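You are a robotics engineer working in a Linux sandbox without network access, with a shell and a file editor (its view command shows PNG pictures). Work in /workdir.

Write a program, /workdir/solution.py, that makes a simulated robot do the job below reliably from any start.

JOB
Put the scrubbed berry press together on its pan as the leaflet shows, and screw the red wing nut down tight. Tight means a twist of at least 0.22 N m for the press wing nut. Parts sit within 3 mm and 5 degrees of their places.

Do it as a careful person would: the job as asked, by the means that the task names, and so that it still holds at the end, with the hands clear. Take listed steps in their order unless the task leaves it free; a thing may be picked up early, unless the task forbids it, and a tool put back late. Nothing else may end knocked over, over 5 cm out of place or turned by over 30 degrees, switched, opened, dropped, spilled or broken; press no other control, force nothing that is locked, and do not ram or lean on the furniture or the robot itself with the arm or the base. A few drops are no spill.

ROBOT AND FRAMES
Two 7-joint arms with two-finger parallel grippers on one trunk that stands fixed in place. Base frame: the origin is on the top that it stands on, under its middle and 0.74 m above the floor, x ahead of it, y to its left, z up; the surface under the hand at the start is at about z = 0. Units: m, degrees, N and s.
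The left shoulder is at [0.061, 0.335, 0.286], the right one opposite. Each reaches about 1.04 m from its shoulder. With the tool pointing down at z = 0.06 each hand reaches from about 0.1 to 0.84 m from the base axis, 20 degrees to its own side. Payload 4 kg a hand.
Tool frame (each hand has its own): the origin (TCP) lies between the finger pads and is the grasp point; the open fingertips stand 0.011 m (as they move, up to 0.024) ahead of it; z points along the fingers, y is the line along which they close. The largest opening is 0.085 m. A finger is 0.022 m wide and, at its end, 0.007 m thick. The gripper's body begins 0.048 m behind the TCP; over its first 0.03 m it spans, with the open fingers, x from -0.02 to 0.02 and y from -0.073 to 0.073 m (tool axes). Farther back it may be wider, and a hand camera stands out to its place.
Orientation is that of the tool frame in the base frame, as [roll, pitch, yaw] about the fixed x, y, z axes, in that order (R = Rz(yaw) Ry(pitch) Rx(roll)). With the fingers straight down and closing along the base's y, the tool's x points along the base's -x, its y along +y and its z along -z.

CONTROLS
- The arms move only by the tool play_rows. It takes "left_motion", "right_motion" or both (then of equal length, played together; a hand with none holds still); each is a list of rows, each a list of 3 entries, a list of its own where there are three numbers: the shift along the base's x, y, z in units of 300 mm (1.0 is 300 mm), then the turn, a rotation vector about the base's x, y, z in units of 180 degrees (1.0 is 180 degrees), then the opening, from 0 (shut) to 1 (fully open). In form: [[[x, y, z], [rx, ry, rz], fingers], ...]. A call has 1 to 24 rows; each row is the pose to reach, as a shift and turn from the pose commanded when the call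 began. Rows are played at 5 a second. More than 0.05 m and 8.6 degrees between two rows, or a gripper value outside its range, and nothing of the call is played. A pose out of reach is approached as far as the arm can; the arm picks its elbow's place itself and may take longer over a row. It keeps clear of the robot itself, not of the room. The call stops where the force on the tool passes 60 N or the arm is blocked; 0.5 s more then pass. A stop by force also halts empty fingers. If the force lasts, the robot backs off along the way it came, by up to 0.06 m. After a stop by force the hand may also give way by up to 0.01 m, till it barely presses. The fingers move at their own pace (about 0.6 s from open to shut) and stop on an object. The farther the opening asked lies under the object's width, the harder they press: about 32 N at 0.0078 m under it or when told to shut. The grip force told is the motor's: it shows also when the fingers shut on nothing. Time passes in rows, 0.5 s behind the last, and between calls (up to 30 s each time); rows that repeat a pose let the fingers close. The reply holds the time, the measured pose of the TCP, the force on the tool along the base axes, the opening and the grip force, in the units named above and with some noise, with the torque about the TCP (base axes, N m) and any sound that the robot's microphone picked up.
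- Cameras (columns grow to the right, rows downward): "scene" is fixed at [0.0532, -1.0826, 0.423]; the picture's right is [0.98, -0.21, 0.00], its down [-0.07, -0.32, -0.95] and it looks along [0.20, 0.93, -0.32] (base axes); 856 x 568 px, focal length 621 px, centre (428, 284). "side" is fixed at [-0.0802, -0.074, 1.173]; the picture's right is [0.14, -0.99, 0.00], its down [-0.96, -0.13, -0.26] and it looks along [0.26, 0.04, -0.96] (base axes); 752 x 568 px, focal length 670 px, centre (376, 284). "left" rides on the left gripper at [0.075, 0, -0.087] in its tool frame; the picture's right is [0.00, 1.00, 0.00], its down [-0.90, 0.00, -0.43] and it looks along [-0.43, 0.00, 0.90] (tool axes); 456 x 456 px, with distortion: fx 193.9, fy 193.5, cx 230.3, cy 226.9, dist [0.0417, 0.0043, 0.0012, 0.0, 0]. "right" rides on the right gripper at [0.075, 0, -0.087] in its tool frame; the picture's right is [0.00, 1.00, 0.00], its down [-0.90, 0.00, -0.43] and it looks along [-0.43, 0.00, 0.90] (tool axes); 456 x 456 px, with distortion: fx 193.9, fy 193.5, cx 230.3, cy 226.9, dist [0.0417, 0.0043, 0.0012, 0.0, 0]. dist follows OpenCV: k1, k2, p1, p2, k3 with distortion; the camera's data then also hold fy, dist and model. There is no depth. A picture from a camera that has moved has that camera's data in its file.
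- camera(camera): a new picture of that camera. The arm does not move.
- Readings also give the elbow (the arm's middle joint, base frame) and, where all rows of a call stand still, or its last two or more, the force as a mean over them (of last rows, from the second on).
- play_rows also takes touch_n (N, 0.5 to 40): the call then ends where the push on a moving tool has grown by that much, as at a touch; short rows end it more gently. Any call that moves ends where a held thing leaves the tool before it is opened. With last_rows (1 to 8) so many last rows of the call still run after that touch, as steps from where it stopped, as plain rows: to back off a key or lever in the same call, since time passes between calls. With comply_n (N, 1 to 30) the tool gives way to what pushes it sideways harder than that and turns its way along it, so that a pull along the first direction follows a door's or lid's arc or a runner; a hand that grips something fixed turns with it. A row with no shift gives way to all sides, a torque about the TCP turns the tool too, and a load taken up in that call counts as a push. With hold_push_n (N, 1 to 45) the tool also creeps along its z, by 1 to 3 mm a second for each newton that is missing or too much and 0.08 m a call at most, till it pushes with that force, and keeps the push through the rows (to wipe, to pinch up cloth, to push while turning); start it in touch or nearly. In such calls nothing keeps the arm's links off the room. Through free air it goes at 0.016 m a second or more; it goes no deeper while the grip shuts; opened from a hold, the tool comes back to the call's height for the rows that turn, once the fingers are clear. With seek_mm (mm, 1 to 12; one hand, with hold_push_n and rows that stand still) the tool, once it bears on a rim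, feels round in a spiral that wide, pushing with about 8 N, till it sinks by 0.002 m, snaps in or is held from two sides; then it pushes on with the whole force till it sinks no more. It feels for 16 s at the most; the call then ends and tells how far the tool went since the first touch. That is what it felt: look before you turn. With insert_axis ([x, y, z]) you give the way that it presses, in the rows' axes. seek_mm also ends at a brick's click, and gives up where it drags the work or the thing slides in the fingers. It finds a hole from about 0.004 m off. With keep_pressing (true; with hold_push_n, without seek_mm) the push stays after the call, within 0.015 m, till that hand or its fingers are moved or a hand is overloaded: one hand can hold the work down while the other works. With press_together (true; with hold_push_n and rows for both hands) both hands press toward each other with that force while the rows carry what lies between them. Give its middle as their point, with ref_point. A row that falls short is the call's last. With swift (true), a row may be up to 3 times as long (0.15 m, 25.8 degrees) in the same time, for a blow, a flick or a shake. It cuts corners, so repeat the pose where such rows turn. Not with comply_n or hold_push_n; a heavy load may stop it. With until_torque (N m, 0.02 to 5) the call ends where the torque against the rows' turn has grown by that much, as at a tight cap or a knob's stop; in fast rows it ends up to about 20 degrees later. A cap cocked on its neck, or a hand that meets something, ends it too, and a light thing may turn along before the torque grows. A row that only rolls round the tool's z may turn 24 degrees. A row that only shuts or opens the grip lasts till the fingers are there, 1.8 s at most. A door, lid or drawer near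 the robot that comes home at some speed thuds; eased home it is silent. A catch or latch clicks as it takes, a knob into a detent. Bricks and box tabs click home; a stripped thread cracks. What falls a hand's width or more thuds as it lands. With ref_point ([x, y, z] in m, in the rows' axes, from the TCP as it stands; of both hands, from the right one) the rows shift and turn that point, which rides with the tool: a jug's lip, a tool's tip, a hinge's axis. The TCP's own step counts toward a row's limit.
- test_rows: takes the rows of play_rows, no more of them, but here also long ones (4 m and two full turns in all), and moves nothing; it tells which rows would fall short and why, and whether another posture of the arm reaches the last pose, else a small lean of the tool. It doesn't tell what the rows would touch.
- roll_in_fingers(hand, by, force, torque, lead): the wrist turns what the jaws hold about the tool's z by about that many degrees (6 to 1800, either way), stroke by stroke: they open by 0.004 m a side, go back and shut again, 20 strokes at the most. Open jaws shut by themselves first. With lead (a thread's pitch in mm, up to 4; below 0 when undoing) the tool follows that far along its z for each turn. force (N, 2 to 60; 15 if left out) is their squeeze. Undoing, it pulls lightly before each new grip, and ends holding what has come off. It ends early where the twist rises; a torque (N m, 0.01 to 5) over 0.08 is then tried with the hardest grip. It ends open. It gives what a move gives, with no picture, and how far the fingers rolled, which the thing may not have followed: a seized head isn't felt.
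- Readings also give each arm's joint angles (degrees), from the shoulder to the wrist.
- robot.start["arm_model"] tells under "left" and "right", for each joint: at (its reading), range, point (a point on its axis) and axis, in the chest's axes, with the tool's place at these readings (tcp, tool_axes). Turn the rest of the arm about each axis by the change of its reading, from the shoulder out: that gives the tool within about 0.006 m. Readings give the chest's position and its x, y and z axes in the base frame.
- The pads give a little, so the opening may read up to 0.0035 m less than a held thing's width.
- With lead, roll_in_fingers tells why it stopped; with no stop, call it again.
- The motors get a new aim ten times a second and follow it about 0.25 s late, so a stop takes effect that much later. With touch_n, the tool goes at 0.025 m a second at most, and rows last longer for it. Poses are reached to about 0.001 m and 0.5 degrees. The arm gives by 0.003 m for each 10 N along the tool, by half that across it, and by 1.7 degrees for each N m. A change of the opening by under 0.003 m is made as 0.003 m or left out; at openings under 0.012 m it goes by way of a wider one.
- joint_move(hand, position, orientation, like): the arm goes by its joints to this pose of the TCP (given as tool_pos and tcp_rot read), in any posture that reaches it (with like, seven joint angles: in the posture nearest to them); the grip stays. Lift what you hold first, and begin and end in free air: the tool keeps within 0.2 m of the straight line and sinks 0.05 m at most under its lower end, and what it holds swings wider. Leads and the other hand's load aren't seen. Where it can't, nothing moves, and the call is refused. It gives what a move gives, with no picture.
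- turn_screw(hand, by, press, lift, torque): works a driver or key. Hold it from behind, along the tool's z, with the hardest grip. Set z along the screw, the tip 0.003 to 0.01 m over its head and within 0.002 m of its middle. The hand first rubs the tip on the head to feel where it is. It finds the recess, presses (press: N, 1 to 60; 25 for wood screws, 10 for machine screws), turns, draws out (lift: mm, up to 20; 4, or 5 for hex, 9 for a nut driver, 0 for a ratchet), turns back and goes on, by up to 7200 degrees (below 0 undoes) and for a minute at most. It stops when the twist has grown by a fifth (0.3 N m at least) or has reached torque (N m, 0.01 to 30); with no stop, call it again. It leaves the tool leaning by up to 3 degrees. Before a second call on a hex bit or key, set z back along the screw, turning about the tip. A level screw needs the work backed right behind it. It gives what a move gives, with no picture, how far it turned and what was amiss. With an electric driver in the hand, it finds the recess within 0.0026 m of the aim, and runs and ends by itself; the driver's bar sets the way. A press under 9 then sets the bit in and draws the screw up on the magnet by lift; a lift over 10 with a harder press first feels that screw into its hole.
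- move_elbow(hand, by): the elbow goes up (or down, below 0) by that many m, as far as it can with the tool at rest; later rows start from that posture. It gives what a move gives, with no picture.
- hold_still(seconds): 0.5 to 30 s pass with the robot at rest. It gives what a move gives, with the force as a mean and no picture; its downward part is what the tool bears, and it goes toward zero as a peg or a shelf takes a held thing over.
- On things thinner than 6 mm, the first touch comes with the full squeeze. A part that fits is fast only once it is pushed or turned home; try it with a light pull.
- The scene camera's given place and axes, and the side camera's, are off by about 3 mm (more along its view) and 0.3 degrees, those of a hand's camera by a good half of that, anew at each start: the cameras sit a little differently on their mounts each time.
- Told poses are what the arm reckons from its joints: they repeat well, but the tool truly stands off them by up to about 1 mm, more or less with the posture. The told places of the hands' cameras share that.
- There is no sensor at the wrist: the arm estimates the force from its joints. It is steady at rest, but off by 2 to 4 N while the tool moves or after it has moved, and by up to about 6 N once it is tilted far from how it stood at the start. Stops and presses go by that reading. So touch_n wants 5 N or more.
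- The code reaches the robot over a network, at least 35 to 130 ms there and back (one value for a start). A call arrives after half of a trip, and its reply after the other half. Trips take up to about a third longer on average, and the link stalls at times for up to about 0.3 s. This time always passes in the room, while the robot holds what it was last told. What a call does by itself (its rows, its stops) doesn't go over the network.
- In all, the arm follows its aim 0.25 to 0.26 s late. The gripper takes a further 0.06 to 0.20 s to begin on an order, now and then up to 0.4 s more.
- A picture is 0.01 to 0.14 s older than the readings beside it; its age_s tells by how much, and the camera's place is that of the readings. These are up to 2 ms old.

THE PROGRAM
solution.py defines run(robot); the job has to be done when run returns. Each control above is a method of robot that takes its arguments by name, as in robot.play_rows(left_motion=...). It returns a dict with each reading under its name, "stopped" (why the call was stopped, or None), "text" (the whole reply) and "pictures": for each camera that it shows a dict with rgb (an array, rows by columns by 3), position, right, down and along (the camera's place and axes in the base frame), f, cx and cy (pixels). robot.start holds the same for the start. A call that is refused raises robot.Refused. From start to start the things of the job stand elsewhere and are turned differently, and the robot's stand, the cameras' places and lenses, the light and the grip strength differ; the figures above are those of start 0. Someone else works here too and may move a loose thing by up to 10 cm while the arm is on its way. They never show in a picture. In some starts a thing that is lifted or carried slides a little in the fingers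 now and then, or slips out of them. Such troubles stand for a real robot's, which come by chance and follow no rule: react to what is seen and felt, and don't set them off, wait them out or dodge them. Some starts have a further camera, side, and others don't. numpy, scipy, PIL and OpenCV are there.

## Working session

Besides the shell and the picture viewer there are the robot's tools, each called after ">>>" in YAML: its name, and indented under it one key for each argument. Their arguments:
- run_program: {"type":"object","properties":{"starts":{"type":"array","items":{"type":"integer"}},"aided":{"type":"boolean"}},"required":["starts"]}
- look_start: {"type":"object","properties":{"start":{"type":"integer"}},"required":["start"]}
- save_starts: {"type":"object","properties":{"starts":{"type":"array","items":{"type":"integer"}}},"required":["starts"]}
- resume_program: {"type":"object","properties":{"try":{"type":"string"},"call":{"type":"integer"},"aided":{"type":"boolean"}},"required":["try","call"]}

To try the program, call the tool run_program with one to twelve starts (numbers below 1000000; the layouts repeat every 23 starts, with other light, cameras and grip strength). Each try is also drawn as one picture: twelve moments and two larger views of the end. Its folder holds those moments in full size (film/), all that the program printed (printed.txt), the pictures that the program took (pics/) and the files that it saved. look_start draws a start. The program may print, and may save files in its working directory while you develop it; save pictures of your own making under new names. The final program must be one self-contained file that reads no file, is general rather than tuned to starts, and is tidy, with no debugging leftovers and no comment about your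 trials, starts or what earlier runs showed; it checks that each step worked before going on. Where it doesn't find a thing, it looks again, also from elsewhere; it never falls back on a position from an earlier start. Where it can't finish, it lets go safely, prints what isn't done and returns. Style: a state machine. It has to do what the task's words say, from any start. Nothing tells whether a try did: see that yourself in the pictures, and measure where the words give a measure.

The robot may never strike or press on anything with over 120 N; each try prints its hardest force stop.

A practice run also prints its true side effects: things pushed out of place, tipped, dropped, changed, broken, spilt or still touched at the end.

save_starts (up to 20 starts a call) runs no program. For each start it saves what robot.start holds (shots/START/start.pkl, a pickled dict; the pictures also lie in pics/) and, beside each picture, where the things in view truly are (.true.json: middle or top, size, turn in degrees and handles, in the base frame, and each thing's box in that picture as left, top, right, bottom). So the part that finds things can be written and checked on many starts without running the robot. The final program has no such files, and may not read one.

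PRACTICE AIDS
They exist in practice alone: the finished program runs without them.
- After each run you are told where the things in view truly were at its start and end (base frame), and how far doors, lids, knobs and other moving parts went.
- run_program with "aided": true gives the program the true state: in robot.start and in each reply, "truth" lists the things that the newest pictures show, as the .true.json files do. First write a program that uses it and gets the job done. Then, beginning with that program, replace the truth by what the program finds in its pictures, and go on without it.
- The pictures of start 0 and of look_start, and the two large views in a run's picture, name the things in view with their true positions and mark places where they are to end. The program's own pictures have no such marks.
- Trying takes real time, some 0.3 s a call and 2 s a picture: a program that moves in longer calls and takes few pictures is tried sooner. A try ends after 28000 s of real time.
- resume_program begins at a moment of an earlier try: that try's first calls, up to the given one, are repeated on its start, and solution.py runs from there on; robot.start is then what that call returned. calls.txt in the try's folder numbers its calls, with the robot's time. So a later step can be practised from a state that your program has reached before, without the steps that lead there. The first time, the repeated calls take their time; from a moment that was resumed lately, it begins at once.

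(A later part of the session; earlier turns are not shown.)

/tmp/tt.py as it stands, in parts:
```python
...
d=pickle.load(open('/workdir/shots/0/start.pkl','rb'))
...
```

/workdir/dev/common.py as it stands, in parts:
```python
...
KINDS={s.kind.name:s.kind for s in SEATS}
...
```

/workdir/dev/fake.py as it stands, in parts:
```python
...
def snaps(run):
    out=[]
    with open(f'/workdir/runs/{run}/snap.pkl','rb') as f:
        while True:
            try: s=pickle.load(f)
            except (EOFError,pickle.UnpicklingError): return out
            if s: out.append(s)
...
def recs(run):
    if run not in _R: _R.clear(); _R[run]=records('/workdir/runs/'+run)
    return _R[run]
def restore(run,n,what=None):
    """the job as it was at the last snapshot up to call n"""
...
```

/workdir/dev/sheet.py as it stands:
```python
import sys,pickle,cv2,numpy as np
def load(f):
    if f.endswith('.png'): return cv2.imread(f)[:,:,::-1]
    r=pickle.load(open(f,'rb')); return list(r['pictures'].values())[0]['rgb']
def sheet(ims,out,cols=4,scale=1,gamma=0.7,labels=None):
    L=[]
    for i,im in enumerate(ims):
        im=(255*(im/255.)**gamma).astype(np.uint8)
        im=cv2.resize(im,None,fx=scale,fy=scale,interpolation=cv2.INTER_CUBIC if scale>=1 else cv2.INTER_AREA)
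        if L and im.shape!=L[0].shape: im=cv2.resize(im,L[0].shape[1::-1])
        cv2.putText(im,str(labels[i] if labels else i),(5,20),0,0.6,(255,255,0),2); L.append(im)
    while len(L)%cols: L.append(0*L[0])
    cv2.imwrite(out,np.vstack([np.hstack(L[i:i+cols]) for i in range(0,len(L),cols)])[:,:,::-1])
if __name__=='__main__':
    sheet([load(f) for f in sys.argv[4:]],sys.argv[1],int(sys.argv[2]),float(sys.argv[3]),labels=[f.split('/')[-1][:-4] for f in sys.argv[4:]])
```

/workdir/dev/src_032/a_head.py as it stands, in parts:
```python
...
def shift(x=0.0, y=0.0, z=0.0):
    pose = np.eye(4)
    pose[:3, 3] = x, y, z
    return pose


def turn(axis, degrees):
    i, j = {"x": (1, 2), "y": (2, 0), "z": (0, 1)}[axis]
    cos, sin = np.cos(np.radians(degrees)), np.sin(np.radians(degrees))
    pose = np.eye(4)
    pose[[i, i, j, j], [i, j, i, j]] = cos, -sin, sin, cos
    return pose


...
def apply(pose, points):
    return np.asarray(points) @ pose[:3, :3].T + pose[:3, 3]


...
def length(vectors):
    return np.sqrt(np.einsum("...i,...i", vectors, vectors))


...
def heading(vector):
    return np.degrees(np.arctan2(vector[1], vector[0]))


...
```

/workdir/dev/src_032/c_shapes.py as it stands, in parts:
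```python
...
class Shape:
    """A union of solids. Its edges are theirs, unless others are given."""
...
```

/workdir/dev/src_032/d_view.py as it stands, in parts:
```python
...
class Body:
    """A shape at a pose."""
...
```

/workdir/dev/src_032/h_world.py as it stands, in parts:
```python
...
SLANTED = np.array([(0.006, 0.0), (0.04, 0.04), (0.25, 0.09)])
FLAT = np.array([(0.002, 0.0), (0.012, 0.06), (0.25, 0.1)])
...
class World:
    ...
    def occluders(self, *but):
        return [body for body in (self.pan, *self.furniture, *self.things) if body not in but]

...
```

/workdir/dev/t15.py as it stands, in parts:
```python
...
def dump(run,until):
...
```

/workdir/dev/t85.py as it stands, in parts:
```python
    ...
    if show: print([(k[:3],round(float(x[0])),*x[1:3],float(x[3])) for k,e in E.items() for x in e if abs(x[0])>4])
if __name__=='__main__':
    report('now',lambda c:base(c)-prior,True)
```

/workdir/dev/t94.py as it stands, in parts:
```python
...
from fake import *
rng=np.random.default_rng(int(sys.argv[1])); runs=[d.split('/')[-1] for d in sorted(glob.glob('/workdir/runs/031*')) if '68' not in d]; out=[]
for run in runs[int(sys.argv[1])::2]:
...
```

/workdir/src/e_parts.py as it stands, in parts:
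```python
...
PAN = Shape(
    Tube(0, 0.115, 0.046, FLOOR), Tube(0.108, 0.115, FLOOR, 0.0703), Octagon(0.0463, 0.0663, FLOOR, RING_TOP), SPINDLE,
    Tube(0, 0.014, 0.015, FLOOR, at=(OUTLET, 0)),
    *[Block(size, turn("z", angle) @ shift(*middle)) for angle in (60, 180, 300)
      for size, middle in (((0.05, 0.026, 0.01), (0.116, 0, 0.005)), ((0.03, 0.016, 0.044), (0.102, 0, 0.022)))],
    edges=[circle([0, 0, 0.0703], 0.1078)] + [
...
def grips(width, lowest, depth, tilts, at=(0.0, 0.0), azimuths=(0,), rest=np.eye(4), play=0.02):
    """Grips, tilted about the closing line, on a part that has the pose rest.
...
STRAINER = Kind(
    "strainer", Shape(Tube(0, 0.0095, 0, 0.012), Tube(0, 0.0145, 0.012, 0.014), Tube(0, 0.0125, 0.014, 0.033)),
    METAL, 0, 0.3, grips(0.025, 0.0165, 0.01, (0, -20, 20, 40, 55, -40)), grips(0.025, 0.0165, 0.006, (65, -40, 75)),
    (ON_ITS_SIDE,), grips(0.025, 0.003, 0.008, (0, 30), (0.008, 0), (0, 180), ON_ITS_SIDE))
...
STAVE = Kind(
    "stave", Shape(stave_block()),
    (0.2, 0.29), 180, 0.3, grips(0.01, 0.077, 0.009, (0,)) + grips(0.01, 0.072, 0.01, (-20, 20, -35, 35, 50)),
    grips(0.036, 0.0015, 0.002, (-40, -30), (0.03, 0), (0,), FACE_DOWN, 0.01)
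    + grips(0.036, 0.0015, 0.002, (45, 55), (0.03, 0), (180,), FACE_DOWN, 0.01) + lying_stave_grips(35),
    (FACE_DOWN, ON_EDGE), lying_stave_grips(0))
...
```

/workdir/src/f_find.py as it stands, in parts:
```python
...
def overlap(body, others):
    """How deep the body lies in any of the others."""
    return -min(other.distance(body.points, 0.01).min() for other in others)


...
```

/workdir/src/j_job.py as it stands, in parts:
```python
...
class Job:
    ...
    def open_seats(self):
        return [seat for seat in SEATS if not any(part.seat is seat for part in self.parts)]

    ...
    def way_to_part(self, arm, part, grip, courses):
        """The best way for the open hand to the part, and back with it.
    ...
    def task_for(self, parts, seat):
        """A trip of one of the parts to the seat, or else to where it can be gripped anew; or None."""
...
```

View /workdir/v/o.png

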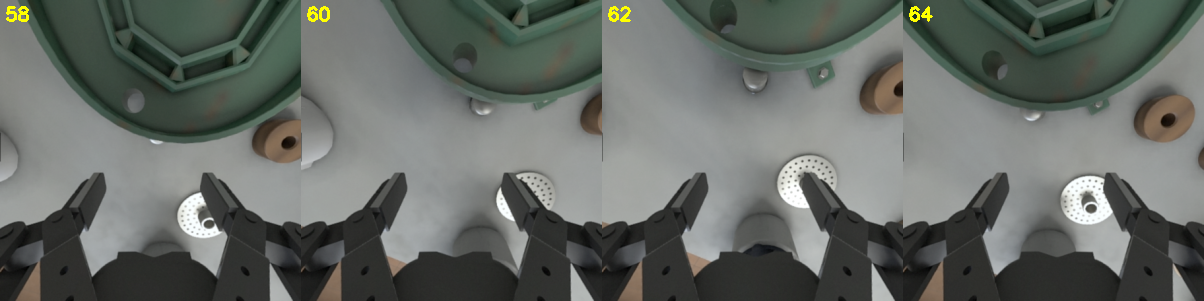

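```bash
cd /workdir/dev; cat > t99.py <<'EOF'
"""MC: strainer etc. under the pan, candidate low grips. SEED N KINDS"""
from fake import *
import common
rng=np.random.default_rng(int(sys.argv[1])); runs=[d.split('/')[-1] for d in sorted(glob.glob('/workdir/runs/031*')+glob.glob('/workdir/runs/033*'))]; out=[]
LEGS=Shape(*PAN.solids[4:])
def cases(run,names,n):
    S=[s for s in snaps(run) if s['what']=='choose']
    for _ in range(n):
        name=rng.choice(names)
        for s in S:
            j=restore(run,s['n'],'choose')
            if j.open_seats and j.open_seats[0].kind.name==name: break
        else: continue
        seat=j.open_seats[0]; c=j.world.pan.pose[:3,3]; p=min((p for p in j.parts if p.kind is seat.kind and not p.seat),key=lambda p:length(p.middle-c)); p0=p.pose
        for _ in range(400):
            p.pose=shift(*apply(turn('z',rng.uniform(0,360)),(rng.uniform(.045,.1),0,0)))@p0
            if length((p.middle-c)[:2])<.13 and overlap(p,[Body(LEGS,j.world.pan.pose),*j.world.occluders(p,j.world.pan)])<-.0099: yield j,p,seat; break
if __name__=='__main__':
  C=[(run,j.snap['n'],j.parts.index(p),p.pose) for run in runs for j,p,seat in cases(run,sys.argv[3].split(','),int(sys.argv[2]))]
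  pickle.dump(C,open('under_%s.pkl'%sys.argv[3][:5],'wb')); print(len(C))
EOF
python3 t99.py 0 6 strainer; python3 t99.py 0 5 "spacer,drain plate,press plate,collar,wing nut"
cat > t100.py <<'EOF'
from fake import *
import common
C=pickle.load(open(sys.argv[1],'rb')); part,of=int(sys.argv[2]),2
exec(os.environ.get('X',''))
R=[]
for run,n,i,pose in C[part::of]:
    j=restore(run,n,'choose'); p=j.parts[i]; p.pose=pose; seat=j.open_seats[0]; k=p.kind; d=p.middle-j.world.pan.pose[:3,3]
    t=j.task_for([p],seat); res=t and str((k.grips+k.spare_grips+k.lying_grips).index(t.grip))
    if not t:
        th=j.world.things; j.world.things=[x for x in th if x is p or x is j.rack or x.kind is STAVE or x.seat]; t=j.task_for([p],seat); res='C' if t else '--'
    R.append((k.name,length(d[:2]),heading(d),res))
pickle.dump(R,open(f'/tmp/u{part}.pkl','wb'))
EOF
cat > u.sh <<'EOF'
(python3 t100.py $1 0 & python3 t100.py $1 1; wait); python3 - <<'E'
import pickle
o=pickle.load(open('/tmp/u0.pkl','rb'))+pickle.load(open('/tmp/u1.pkl','rb'))
for k in sorted({x[0] for x in o}): print(k,' '.join(f'{1e3*r:.0f}@{az:.0f}:{g}' for n,r,az,g in sorted(o,key=lambda x:x[1]) if n==k))
print('grip',sum(x[3] not in('--','C') for x in o),'after clearing',sum(x[3]=='C' for x in o),'of',len(o))
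E
EOF
time bash u.sh under_strai.pkl; time X='STRAINER.spare_grips+=grips(0.029,0.002,0.004,(45,55,65,75))' bash u.sh under_strai.pkl
```

```text
72
22
strainer 74@-151:-- 77@-150:-- 78@-57:-- 80@-143:-- 82@-40:-- 84@-40:-- 86@-57:-- 87@-59:-- 89@-28:-- 90@-146:-- 92@-154:-- 95@-148:-- 97@-157:-- 99@-144:-- 99@-145:-- 100@-154:-- 101@-147:-- 104@-25:-- 106@-148:-- 108@-53:C 109@-57:C 109@-156:-- 115@-159:6 115@-152:-- 115@-148:-- 117@-44:6 118@-43:6 118@164:-- 118@-152:6 119@152:-- 119@159:-- 119@-144:-- 120@162:-- 120@-100:6 121@-157:6 121@139:-- 122@148:-- 122@-155:6 122@165:1 122@-161:6 122@158:-- 122@-139:3 123@-168:1 123@-166:2 124@-161:1 125@165:1 125@-147:-- 125@-144:2 125@-151:-- 126@-170:2 126@145:-- 126@-165:3 126@162:1 126@-165:3 126@-156:1 127@-161:6 127@163:1 127@168:1 128@166:1 128@164:1 128@160:1 128@158:1 128@161:1 128@-42:1 129@-147:2 129@160:2 129@-167:1 129@162:1 130@171:1 130@156:-- 130@-100:1 130@172:1
grip 36 after clearing 2 of 72
Still running in the background as job /tmp/bash_jobs.1000/5889ff5873cc (pid 10113).
real	8m7.063s
user	15m53.471s
sys	0m1.577s
```

```bash
tail -n +9 /tmp/bash_jobs.1000/5889ff5873cc/stdout; tail -3 /tmp/bash_jobs.1000/5889ff5873cc/stdout | head -2 | cut -c1-1200
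```

```text
grip 36 after clearing 2 of 72
strainer 74@-151:-- 77@-150:-- 78@-57:-- 80@-143:-- 82@-40:-- 84@-40:-- 86@-57:C 87@-59:C 89@-28:-- 90@-146:-- 92@-154:-- 95@-148:-- 97@-157:-- 99@-144:-- 99@-145:-- 100@-154:-- 101@-147:-- 104@-25:-- 106@-148:-- 108@-53:C 109@-57:C 109@-156:11 115@-159:6 115@-152:11 115@-148:-- 117@-44:6 118@-43:6 118@164:-- 118@-152:6 119@152:-- 119@159:11 119@-144:-- 120@162:-- 120@-100:6 121@-157:6 121@139:-- 122@148:-- 122@-155:6 122@165:1 122@-161:6 122@158:-- 122@-139:3 123@-168:1 123@-166:2 124@-161:1 125@165:1 125@-147:-- 125@-144:2 125@-151:-- 126@-170:2 126@145:-- 126@-165:3 126@162:1 126@-165:3 126@-156:1 127@-161:6 127@163:1 127@168:1 128@166:1 128@164:1 128@160:1 128@158:1 128@161:1 128@-42:1 129@-147:2 129@160:2 129@-167:1 129@162:1 130@171:1 130@156:-- 130@-100:1 130@172:1
```

```bash
cd /workdir/dev; cat > t101.py <<'EOF'
from fake import *
C=pickle.load(open('under_strai.pkl','rb')); part=int(sys.argv[1])
C+=[('033_start86',39,None,shift(.209,.137)),('031_start68',39,None,None)]
def edge(t,low=0.002,off=0.006,play=0.014):
    return grips(0.027,low,0.005,(t,),(-np.sign(t)*off*np.cos(np.radians(t)),0),play=play)[0]
T=(20,30,40,55,70,-20,-30,-40)
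R=[]
for run,n,i,pose in C[part::2]:
    j=restore(run,n if i is not None else 41,'choose'); p=next(p for p in j.parts if p.kind is STRAINER)
    if pose is None:
        tr=[t for r in recs(run)[60:200] if isinstance(r[2],dict) for t in r[2].get('truth') or [] if 'strainer' in t['name']][-1]; pose=shift(*tr['centre'][:2])
    p.pose=pose; d=p.middle-j.world.pan.pose[:3,3]
    if length(d[:2])>.126 and i is not None and run[-1] in '0246': continue
    def able(): return ''.join(chr(97+k) for k,t in enumerate(T) if any(j.way_to_part(a,p,edge(t),(SLANTED,FLAT)) for a in j.arms))
    res=able()
    if not res:
        j.world.things=[x for x in j.world.things if x is p or x is j.rack or x.kind is STAVE]; res=able().upper() or '--'
    R.append(('s' if i is not None else 'real',length(d[:2]),heading(d),res))
pickle.dump(R,open(f'/tmp/u{part}.pkl','wb'))
EOF
time (python3 t101.py 0 & python3 t101.py 1; wait); python3 - <<'E'
import pickle
o=pickle.load(open('/tmp/u0.pkl','rb'))+pickle.load(open('/tmp/u1.pkl','rb'))
for k in sorted({x[0] for x in o}): print(k,' '.join(f'{1e3*r:.0f}@{az:.0f}:{g}' for n,r,az,g in sorted(o,key=lambda x:x[1]) if n==k))
print(sum(x[3]=='--' for x in o),'of',len(o))
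E
```

```text
real 104@-30:d 112@-160:ch
s 74@-151:-- 77@-150:-- 78@-57:-- 80@-143:-- 82@-40:-- 84@-40:-- 86@-57:-- 87@-59:-- 89@-28:-- 90@-146:-- 92@-154:-- 95@-148:-- 97@-157:-- 99@-144:-- 99@-145:-- 100@-154:-- 101@-147:-- 104@-25:-- 106@-148:-- 108@-53:BCDGH 109@-57:BCDGH 109@-156:-- 115@-159:abcfgh 115@-152:ch 115@-148:ch 117@-44:ABCDFGH 118@-43:ab 118@164:abfg 118@-152:af 119@152:-- 119@159:-- 119@-144:a 120@162:abfg 120@-100:BCDGH 121@-157:abcfgh 121@139:-- 122@148:-- 122@-155:bcgh 122@165:abfg 122@-161:abcfgh 122@158:-- 122@-139:abcfh 123@-168:abcfgh 123@-166:af 124@-161:abcfgh 125@165:abfg 125@-147:-- 125@-144:abcfgh 125@-151:ch 126@-170:af 126@145:-- 126@-165:abcfgh 126@-165:abcfgh 126@-156:abcfgh 128@166:abcfgh 128@160:abfg 128@-42:abcfgh 129@-147:abfg 129@160:abfg 129@162:abfg 130@171:abfg 130@156:-- 130@-100:abcdfgh 130@172:abfg
28 of 66
real	1m54.903s
user	3m30.240s
sys	0m1.061s
```

```bash
cd /workdir; ls; cat build.sh; wc -l src/*; cat src/e_parts.py
```

```text
__pycache__
build.sh
dev
pics
runs
shots
solution.py
src
start0
v
#!/bin/bash
# ./build.sh            -> final program
# ./build.sh dev [file] -> with the logging hook (and an experiment that redefines run)
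cd /workdir
cat src/*.py > solution.py
if [ "$1" = dev ]; then [ -n "$2" ] && cat "$2" >> solution.py; cat dev/hook.py >> solution.py; fi
python3 -m py_compile solution.py && wc -l solution.py
    93 src/a_head.py
   120 src/b_kin.py
   121 src/c_shapes.py
   253 src/d_view.py
   188 src/e_parts.py
   350 src/f_find.py
   190 src/g_arm.py
   178 src/h_world.py
   697 src/j_job.py
  2190 total


# ---------------------------------------------------------------- the press and its parts

FLOOR = 0.055
RING_TOP = 0.0686
SPINDLE_TOP = 0.19
OUTLET = 0.090
POCKET = 0.056
POCKET_TURNS = [turn("z", angle) for angle in range(0, 360, 45)]

# The pan's frame lies on the table under the spindle, its x axis toward the outlet.
SPINDLE = Tube(0, 0.007, FLOOR, SPINDLE_TOP)
PAN = Shape(
    Tube(0, 0.115, 0.046, FLOOR), Tube(0.108, 0.115, FLOOR, 0.0703), Octagon(0.0463, 0.0663, FLOOR, RING_TOP), SPINDLE,
    Tube(0, 0.014, 0.015, FLOOR, at=(OUTLET, 0)),
    *[Block(size, turn("z", angle) @ shift(*middle)) for angle in (60, 180, 300)
      for size, middle in (((0.05, 0.026, 0.01), (0.116, 0, 0.005)), ((0.03, 0.016, 0.044), (0.102, 0, 0.022)))],
    edges=[circle([0, 0, 0.0703], 0.1078)] + [
        segment(*apply(turned, [(flat, -half, RING_TOP), (flat, half, RING_TOP)])) for turned in POCKET_TURNS
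        for flat, half in ((0.0462, 0.017), (0.0502, 0.016), (0.0615, 0.016), (0.0663, 0.025))])

# The leaflet's frame lies under the middle of its lower edge, its x axis toward the back.
SHEET = Block((0.002, 0.42, 0.297), shift(z=0.003) @ turn("y", 30) @ shift(z=0.1485))
LEAFLET = Shape(SHEET, Block((0.19, 0.42, 0.002), shift(0.1, 0, 0.001)),
                Block((0.08, 0.3, 0.15), shift(0.15, 0, 0.075)), edges=SHEET.rims)

TRUNK = Shape(Tube(0, 0.052, 0, 0.047), Tube(0, 0.042, 0, 0.085),
              Block((0.19, 0.054, 0.024), shift(-0.016, 0.006, 0.091)),
              Rod((0, 0, 0.1), (-0.155, 0, 0.72), 0.018), Ball((-0.11, 0, 0.83), 0.15))

RACK_BLOCK = Block((0.128, 0.184, 0.022), shift(z=0.011))
SLOTS = [shift(x, y, 0.006) for x in (-0.033, 0.033) for y in (-0.069, -0.023, 0.023, 0.069)]
SLOT_DEPTH = 0.016
# A stave stands straight in its slot, or leans as far as the slot's play lets it.
LEANS = np.array([shift(z=0.008) @ turn("x", angle) @ shift(z=-0.008) for angle in (0, -7.5, 7.5)])


def stave_block(pose=np.eye(4)):
    return Block((0.036, 0.01, 0.095), pose @ shift(z=0.0475))


def rack_shape(staves):
    """The rack with its staves (for each slot a pose in the rack's frame, or None) and the empty slots' mouths."""
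    mouths = [Block((0.038, 0.012, 0), slot @ shift(z=SLOT_DEPTH)) for slot in SLOTS]
    return Shape(RACK_BLOCK, *[mouth if pose is None else stave_block(pose) for mouth, pose in zip(mouths, staves)])


# Seen edge-on, a stave shares its long edges with much else. The two ends of its top are its own.
STAVE_ENDS = Shape(stave_block(), edges=[segment((x, -0.005, 0.095), (x, 0.005, 0.095)) for x in (-0.018, 0.018)])
RACK = rack_shape([None] * len(SLOTS))
LUGS = [Block((0.004, 0.028, 0.024), shift(x, 0, 0.032)) for x in (-0.063, 0.063)]
SIEVE_MIDDLE = np.array([0, 0, 0.024])
ON_ITS_SIDE = shift(0, 0, 0.0139) @ turn("y", 96) @ shift(z=-0.0165)
FACE_DOWN = shift(-0.0475, 0, 0.005) @ turn("y", 90) @ turn("z", 90)
ON_EDGE = shift(-0.0475, 0, 0.018) @ turn("y", 90)
ON_ITS_HUB = shift(-0.015, 0, 0.0155) @ turn("y", 90) @ turn("z", 90)
UPSIDE_DOWN = shift(z=0.0315) @ turn("x", 180)
# Let go on the rim of its hub or on the end of a wing like this, the nut tips onto its foot.
ON_ITS_RIM = turn("x", 30) @ shift(y=0.0155)
ON_ITS_WING = shift(z=0.0095) @ turn("y", 62) @ shift(-0.0455, 0, -0.022)


def rolling(radius, thickness):
    """The pose of a disc that stands on its edge."""
    return shift(-thickness / 2, 0, radius) @ turn("y", 90)


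@dataclass(eq=False)
class Grip:
    """The tool's pose in a part's frame, the part's width between the pads, and how much wider they are opened."""
    pose: np.ndarray
    width: float
    play: float


def grips(width, lowest, depth, tilts, at=(0.0, 0.0), azimuths=(0,), rest=np.eye(4), play=0.02):
    """Grips, tilted about the closing line, on a part that has the pose rest.

    The pads reach down to lowest, and their point depth behind the fingertips lies over the point at.
    """
    heights = lowest + depth * np.cos(np.radians(tilts)) + 0.011 * np.abs(np.sin(np.radians(tilts)))
    back = shift(z=depth - fingertip(width))
    return [Grip(inverse(rest) @ shift(*at, height) @ aimed(azimuth, tilt) @ back, width, play)
            for tilt, height in zip(tilts, heights) for azimuth in azimuths]


def lying_stave_grips(tilt):
    return [grip for width, lowest, rest, play in ((0.036, 0.0015, FACE_DOWN, 0.01), (0.01, 0.015, ON_EDGE, 0.02))
            for x in (0, 0.035, -0.035) for grip in grips(width, lowest, 0.004, (tilt,), (x, 0), (0, 180), rest, play)]


@dataclass(eq=False)
class Kind:
    """A kind of thing.

    Its hue is as View.hues gives it. A turn by period about its z axis leaves it the same (0: any turn).
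    A body of the kind counts as seen from the support sure on. Its grips are listed best first; the spare ones serve
    only to stand it where it can be gripped anew. lying holds its poses on the bench when toppled, its top toward x,
    and with the lying grips it can be laid down another way. After a fall it is also looked for in the poses fallen.
    """
    name: str
    shape: Shape
    hue: tuple
    period: int = 0
    sure: float = 0.5
    grips: list = field(default_factory=list)
    spare_grips: list = field(default_factory=list)
    lying: tuple = ()
    lying_grips: list = field(default_factory=list)
    fallen: tuple = ()

    @property
    def turns(self):
        return np.array([turn("z", angle) for angle in range(0, 360, self.period or 15)])


METAL = (0.0, 0.0)
STRAINER = Kind(
    "strainer", Shape(Tube(0, 0.0095, 0, 0.012), Tube(0, 0.0145, 0.012, 0.014), Tube(0, 0.0125, 0.014, 0.033)),
    METAL, 0, 0.3, grips(0.025, 0.0165, 0.01, (0, -20, 20, 40, 55, -40)), grips(0.025, 0.0165, 0.006, (65, -40, 75)),
    (ON_ITS_SIDE,), grips(0.025, 0.003, 0.008, (0, 30), (0.008, 0), (0, 180), ON_ITS_SIDE))
DRAIN_PLATE = Kind(
    "drain plate", Shape(Tube(0.00775, 0.045, 0, 0.0035), Tube(0.00775, 0.0115, 0.0035, 0.02)),
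    METAL, 0, 0.5, grips(0.023, 0.0045, 0.009, (50, 56, -42, 0, 14)), grips(0.023, 0.0045, 0.004, (64,)))
PRESS_PLATE = Kind(
    "press plate", Shape(Tube(0.0125, 0.045, 0, 0.016), Tube(0.0125, 0.025, 0.016, 0.03)),
    (0.15, 0.17), 0, 0.55, grips(0.05, 0.017, 0.01, (40, 50, -38, 0, 20)), grips(0.05, 0.017, 0.004, (60, 70)),
    fallen=(rolling(0.045, 0.016),))
SPACER = Kind(
    "spacer", Shape(Tube(0.00775, 0.027, 0, 0.022)),
    (0.26, 0.21), 0, 0.55, grips(0.054, 0.002, 0.01, (40, 25, 50, 0, -35)), grips(0.054, 0.005, 0.004, (56, 64)),
    fallen=(rolling(0.027, 0.022),))
STAVE = Kind(
    "stave", Shape(stave_block()),
    (0.2, 0.29), 180, 0.3, grips(0.01, 0.077, 0.009, (0,)) + grips(0.01, 0.072, 0.01, (-20, 20, -35, 35, 50)),
    grips(0.036, 0.0015, 0.002, (-40, -30), (0.03, 0), (0,), FACE_DOWN, 0.01)
    + grips(0.036, 0.0015, 0.002, (45, 55), (0.03, 0), (180,), FACE_DOWN, 0.01) + lying_stave_grips(35),
    (FACE_DOWN, ON_EDGE), lying_stave_grips(0))
HOOP = Kind(
    "hoop", Shape(Octagon(0.054, 0.065, 0.017, 0.0205), Octagon(0.062, 0.065, 0, 0.017), *LUGS),
    METAL, 180, 0.45, grips(0.004, 0.0235, 0.01, (0, 20, -20, 35, -35), (0.063, 0), (90, -90)),
    [grip for angle in (45, 90, 135)
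     for grip in grips(0.011, 0.004, 0.01, (0,), (0.0595, 0), (90, -90), turn("z", angle))])
COLLAR = Kind(
    "collar", Shape(Tube(0.00775, 0.022, 0, 0.01)),
    (0.24, 0.9), 0, 0.5, grips(0.044, 0.001, 0.005, (0,)) + grips(0.044, 0.001, 0.012, (35, 50, -35)),
    grips(0.044, 0.001, 0.003, (54, 60)), fallen=(rolling(0.022, 0.01),))
NUT = Kind(
    "wing nut", Shape(Tube(0.0075, 0.0155, 0, 0.03),
                      *[Rod((side * 0.016, 0, 0.022), (side * 0.04, 0, 0.022), 0.006) for side in (-1, 1)],
                      *[Ball((side * 0.0455, 0, 0.022), 0.0095) for side in (-1, 1)]),
    (0.8, 0.08), 180, 0.45, grips(0.031, 0.008, 0.01, (0,)),
    grips(0.031, 0.008, 0.01, (20, -20, 40, 55), play=0.012) + grips(0.031, 0.016, 0.006, (0,), play=0.008)
    + grips(0.012, 0.015, 0.007, (0,), (0.0265, 0), (0, 180), play=0.008)
    + grips(0.03, 0.022, 0.005, (0, 20, -20), (0, 0), (90, -90), ON_ITS_HUB)
    + grips(0.031, 0.008, 0.007, (58, 48), rest=UPSIDE_DOWN, play=0.012),
    (ON_ITS_HUB,), grips(0.031, 0.0095, 0.006, (0, 20, 40), (-0.013, 0), (0,), ON_ITS_HUB), (ON_ITS_HUB, UPSIDE_DOWN))
FULL_RACK = Kind(
    "stave rack", Shape(RACK_BLOCK, *map(stave_block, SLOTS),
                        edges=[edge for edge in RACK_BLOCK.rims if edge[:, 2].min() > 0.02]), (0.19, 0.24), 180)


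@dataclass(eq=False)
class Seat:
    """Where a part is put, in the pan's frame, and the height at which its origin first meets its guide.

    A part that sinks the rest of the way by itself may be let go as much as short above; the nut is screwed that far.
    A seat in the rack also has a pose in the rack's frame, its slot.
    """
    kind: Kind
    pose: np.ndarray
    entry: float
    any_turn: bool = False
    short: float = 0.0
    slot: np.ndarray = None


STAVE_TOP = FLOOR + 0.095
# In the leaflet's order.
SEATS = [Seat(STRAINER, shift(OUTLET, 0, FLOOR - 0.012), FLOOR),
         Seat(DRAIN_PLATE, shift(z=FLOOR), SPINDLE_TOP, short=0.003),
         Seat(PRESS_PLATE, shift(z=FLOOR + 0.004), SPINDLE_TOP, short=0.003),
         *[Seat(SPACER, shift(z=FLOOR + 0.034 + 0.022 * below), SPINDLE_TOP, short=0.003) for below in range(3)],
         *[Seat(STAVE, turned @ shift(POCKET, 0, FLOOR) @ turn("z", 90), RING_TOP) for turned in POCKET_TURNS],
         Seat(HOOP, shift(z=STAVE_TOP - 0.017) @ turn("z", 90), STAVE_TOP),
         Seat(COLLAR, shift(z=FLOOR + 0.1), SPINDLE_TOP, short=0.003),
         Seat(NUT, shift(z=FLOOR + 0.11), SPINDLE_TOP, any_turn=True, short=0.011)]
```

```bash
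cd /workdir; cat dev/t101.py; cat dev/ed.py
```

```text
from fake import *
C=pickle.load(open('under_strai.pkl','rb')); part=int(sys.argv[1])
C+=[('033_start86',39,None,shift(.209,.137)),('031_start68',39,None,None)]
def edge(t,low=0.002,off=0.006,play=0.014):
    return grips(0.027,low,0.005,(t,),(-np.sign(t)*off*np.cos(np.radians(t)),0),play=play)[0]
T=(20,30,40,55,70,-20,-30,-40)
R=[]
for run,n,i,pose in C[part::2]:
    j=restore(run,n if i is not None else 41,'choose'); p=next(p for p in j.parts if p.kind is STRAINER)
    if pose is None:
        tr=[t for r in recs(run)[60:200] if isinstance(r[2],dict) for t in r[2].get('truth') or [] if 'strainer' in t['name']][-1]; pose=shift(*tr['centre'][:2])
    p.pose=pose; d=p.middle-j.world.pan.pose[:3,3]
    if length(d[:2])>.126 and i is not None and run[-1] in '0246': continue
    def able(): return ''.join(chr(97+k) for k,t in enumerate(T) if any(j.way_to_part(a,p,edge(t),(SLANTED,FLAT)) for a in j.arms))
    res=able()
    if not res:
        j.world.things=[x for x in j.world.things if x is p or x is j.rack or x.kind is STAVE]; res=able().upper() or '--'
    R.append(('s' if i is not None else 'real',length(d[:2]),heading(d),res))
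pickle.dump(R,open(f'/tmp/u{part}.pkl','wb'))
def sub(f,a,b):
    f='/workdir/src/'+f; s=open(f).read(); assert s.count(a)==1,(f,a,s.count(a)); open(f,'w').write(s.replace(a,b))
def between(f,a,b,new):
    f='/workdir/src/'+f; s=open(f).read(); i=s.index(a); j=s.index(b,i) if b else len(s); open(f,'w').write(s[:i]+new+s[j:])
# notes (dev only)
Leaflet order: strainer->outlet hole; drain plate (hub up); press plate (boss up); 3 spacers; 8 staves; hoop (lugs up, at +-90deg to outlet); collar; wing nut.
Pan bolted. ring top z~.065, rim z~.068, floor ~.05, spindle top ~.185. start0 pan ~(0.3153,-0.1235) outlet toward -x
play_rows: 'stopped' None even when falling short (joint 7 limit +-175). tool yaw psi (rz(psi)@DOWN): forbidden psi = azimuth from shoulder; centre = camera facing away from shoulder.
dev/xlib.py explore lib, dev/geo.py camera helpers, dev/sheet.py contact sheets. print lots of dots at end is useless; output tail is shown in the tool reply.
camera() reply has no readings. Falling short adds key "<hand> hand out of reach, approached as far as the arm can"; test_rows -> 'every row is in reach' key.
Gripper (tool frame): pad x+-.011, z -.013...024 (shut), rounded corners; links x+-.02 z<-.02; palm z=-.048; body r=.0375 z<-.10; box x -.033..-.055, z -.083..-.12, y+-.021;
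 camera cube corners (x,z) (.064,-.091),(.085,-.082),(.1,-.105); wrist module x .04-.08 z -.14..-.17 y+-.046. wrist 0.3095 behind TCP, must be >=.245 from shoulder.
Parts: press plate d.09x.016, boss d.05 to .03, hole .025; spacer d.054x.022 hole .0155 (chamfer); strainer stem d.019x.012, flange d.029, body d.025 to .036.
Plan: grasp rings with tool tilted ~48deg about closing axis (camera on top) so that the spindle passes the palm.
Robot's row IK == unweighted pseudo-inverse (my emulation within 1deg). Pockets: apothem ~50.7..62, length ~37; ring walls 46.3-50.7, 62-66.5
drain: disc d.09x.003, hub d.023 to .02, dots on top only. nut: hub d.031x.030, wings d.011 at z.021, balls d.019 at +-.05. stave foot chamfered ~2mm. collar d.044x.01 hole .0155.
hoop: flange apothem .053...065 top z .018, skirt inner ~.062, lugs 30x4 to z .044 along its local x; same grey as table; one-lug grasp holds fine.
tip(w) = -0.0325+sqrt(.0572^2-(w/2-.0052)^2)
Program is built from src/*.py by ./build.sh (concatenation); dev hooks are in dev/, appended only for practice.
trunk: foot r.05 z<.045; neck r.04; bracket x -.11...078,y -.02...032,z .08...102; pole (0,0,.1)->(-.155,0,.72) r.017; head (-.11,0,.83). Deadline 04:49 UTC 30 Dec
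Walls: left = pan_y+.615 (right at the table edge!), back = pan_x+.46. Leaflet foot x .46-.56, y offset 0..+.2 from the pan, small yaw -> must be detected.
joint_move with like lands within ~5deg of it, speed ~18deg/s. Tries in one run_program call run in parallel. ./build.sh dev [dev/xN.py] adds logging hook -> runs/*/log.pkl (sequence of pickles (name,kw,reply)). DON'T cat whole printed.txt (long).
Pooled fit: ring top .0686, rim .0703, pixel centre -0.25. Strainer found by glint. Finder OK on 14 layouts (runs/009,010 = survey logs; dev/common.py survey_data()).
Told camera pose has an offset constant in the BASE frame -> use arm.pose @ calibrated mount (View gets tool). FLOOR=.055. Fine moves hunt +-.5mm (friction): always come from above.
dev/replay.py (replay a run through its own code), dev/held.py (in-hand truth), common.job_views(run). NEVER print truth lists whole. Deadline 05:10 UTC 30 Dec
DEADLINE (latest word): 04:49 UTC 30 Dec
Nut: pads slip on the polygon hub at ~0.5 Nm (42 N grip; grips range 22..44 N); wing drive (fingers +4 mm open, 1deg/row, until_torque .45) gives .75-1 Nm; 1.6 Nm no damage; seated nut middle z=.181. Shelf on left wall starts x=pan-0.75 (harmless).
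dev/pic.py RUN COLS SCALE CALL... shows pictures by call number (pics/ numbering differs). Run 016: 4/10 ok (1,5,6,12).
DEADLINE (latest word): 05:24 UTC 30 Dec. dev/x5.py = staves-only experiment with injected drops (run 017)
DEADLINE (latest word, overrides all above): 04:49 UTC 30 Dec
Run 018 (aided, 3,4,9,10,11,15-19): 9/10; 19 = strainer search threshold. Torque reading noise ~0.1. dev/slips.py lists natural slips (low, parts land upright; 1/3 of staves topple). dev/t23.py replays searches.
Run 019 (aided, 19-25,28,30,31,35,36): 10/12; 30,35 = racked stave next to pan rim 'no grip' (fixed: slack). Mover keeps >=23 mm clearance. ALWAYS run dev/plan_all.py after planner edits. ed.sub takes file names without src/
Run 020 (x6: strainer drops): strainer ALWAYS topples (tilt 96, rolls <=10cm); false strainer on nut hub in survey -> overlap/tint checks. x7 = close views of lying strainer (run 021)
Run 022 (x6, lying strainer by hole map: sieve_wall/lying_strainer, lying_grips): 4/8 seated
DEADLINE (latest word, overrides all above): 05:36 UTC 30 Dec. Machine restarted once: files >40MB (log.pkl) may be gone
```

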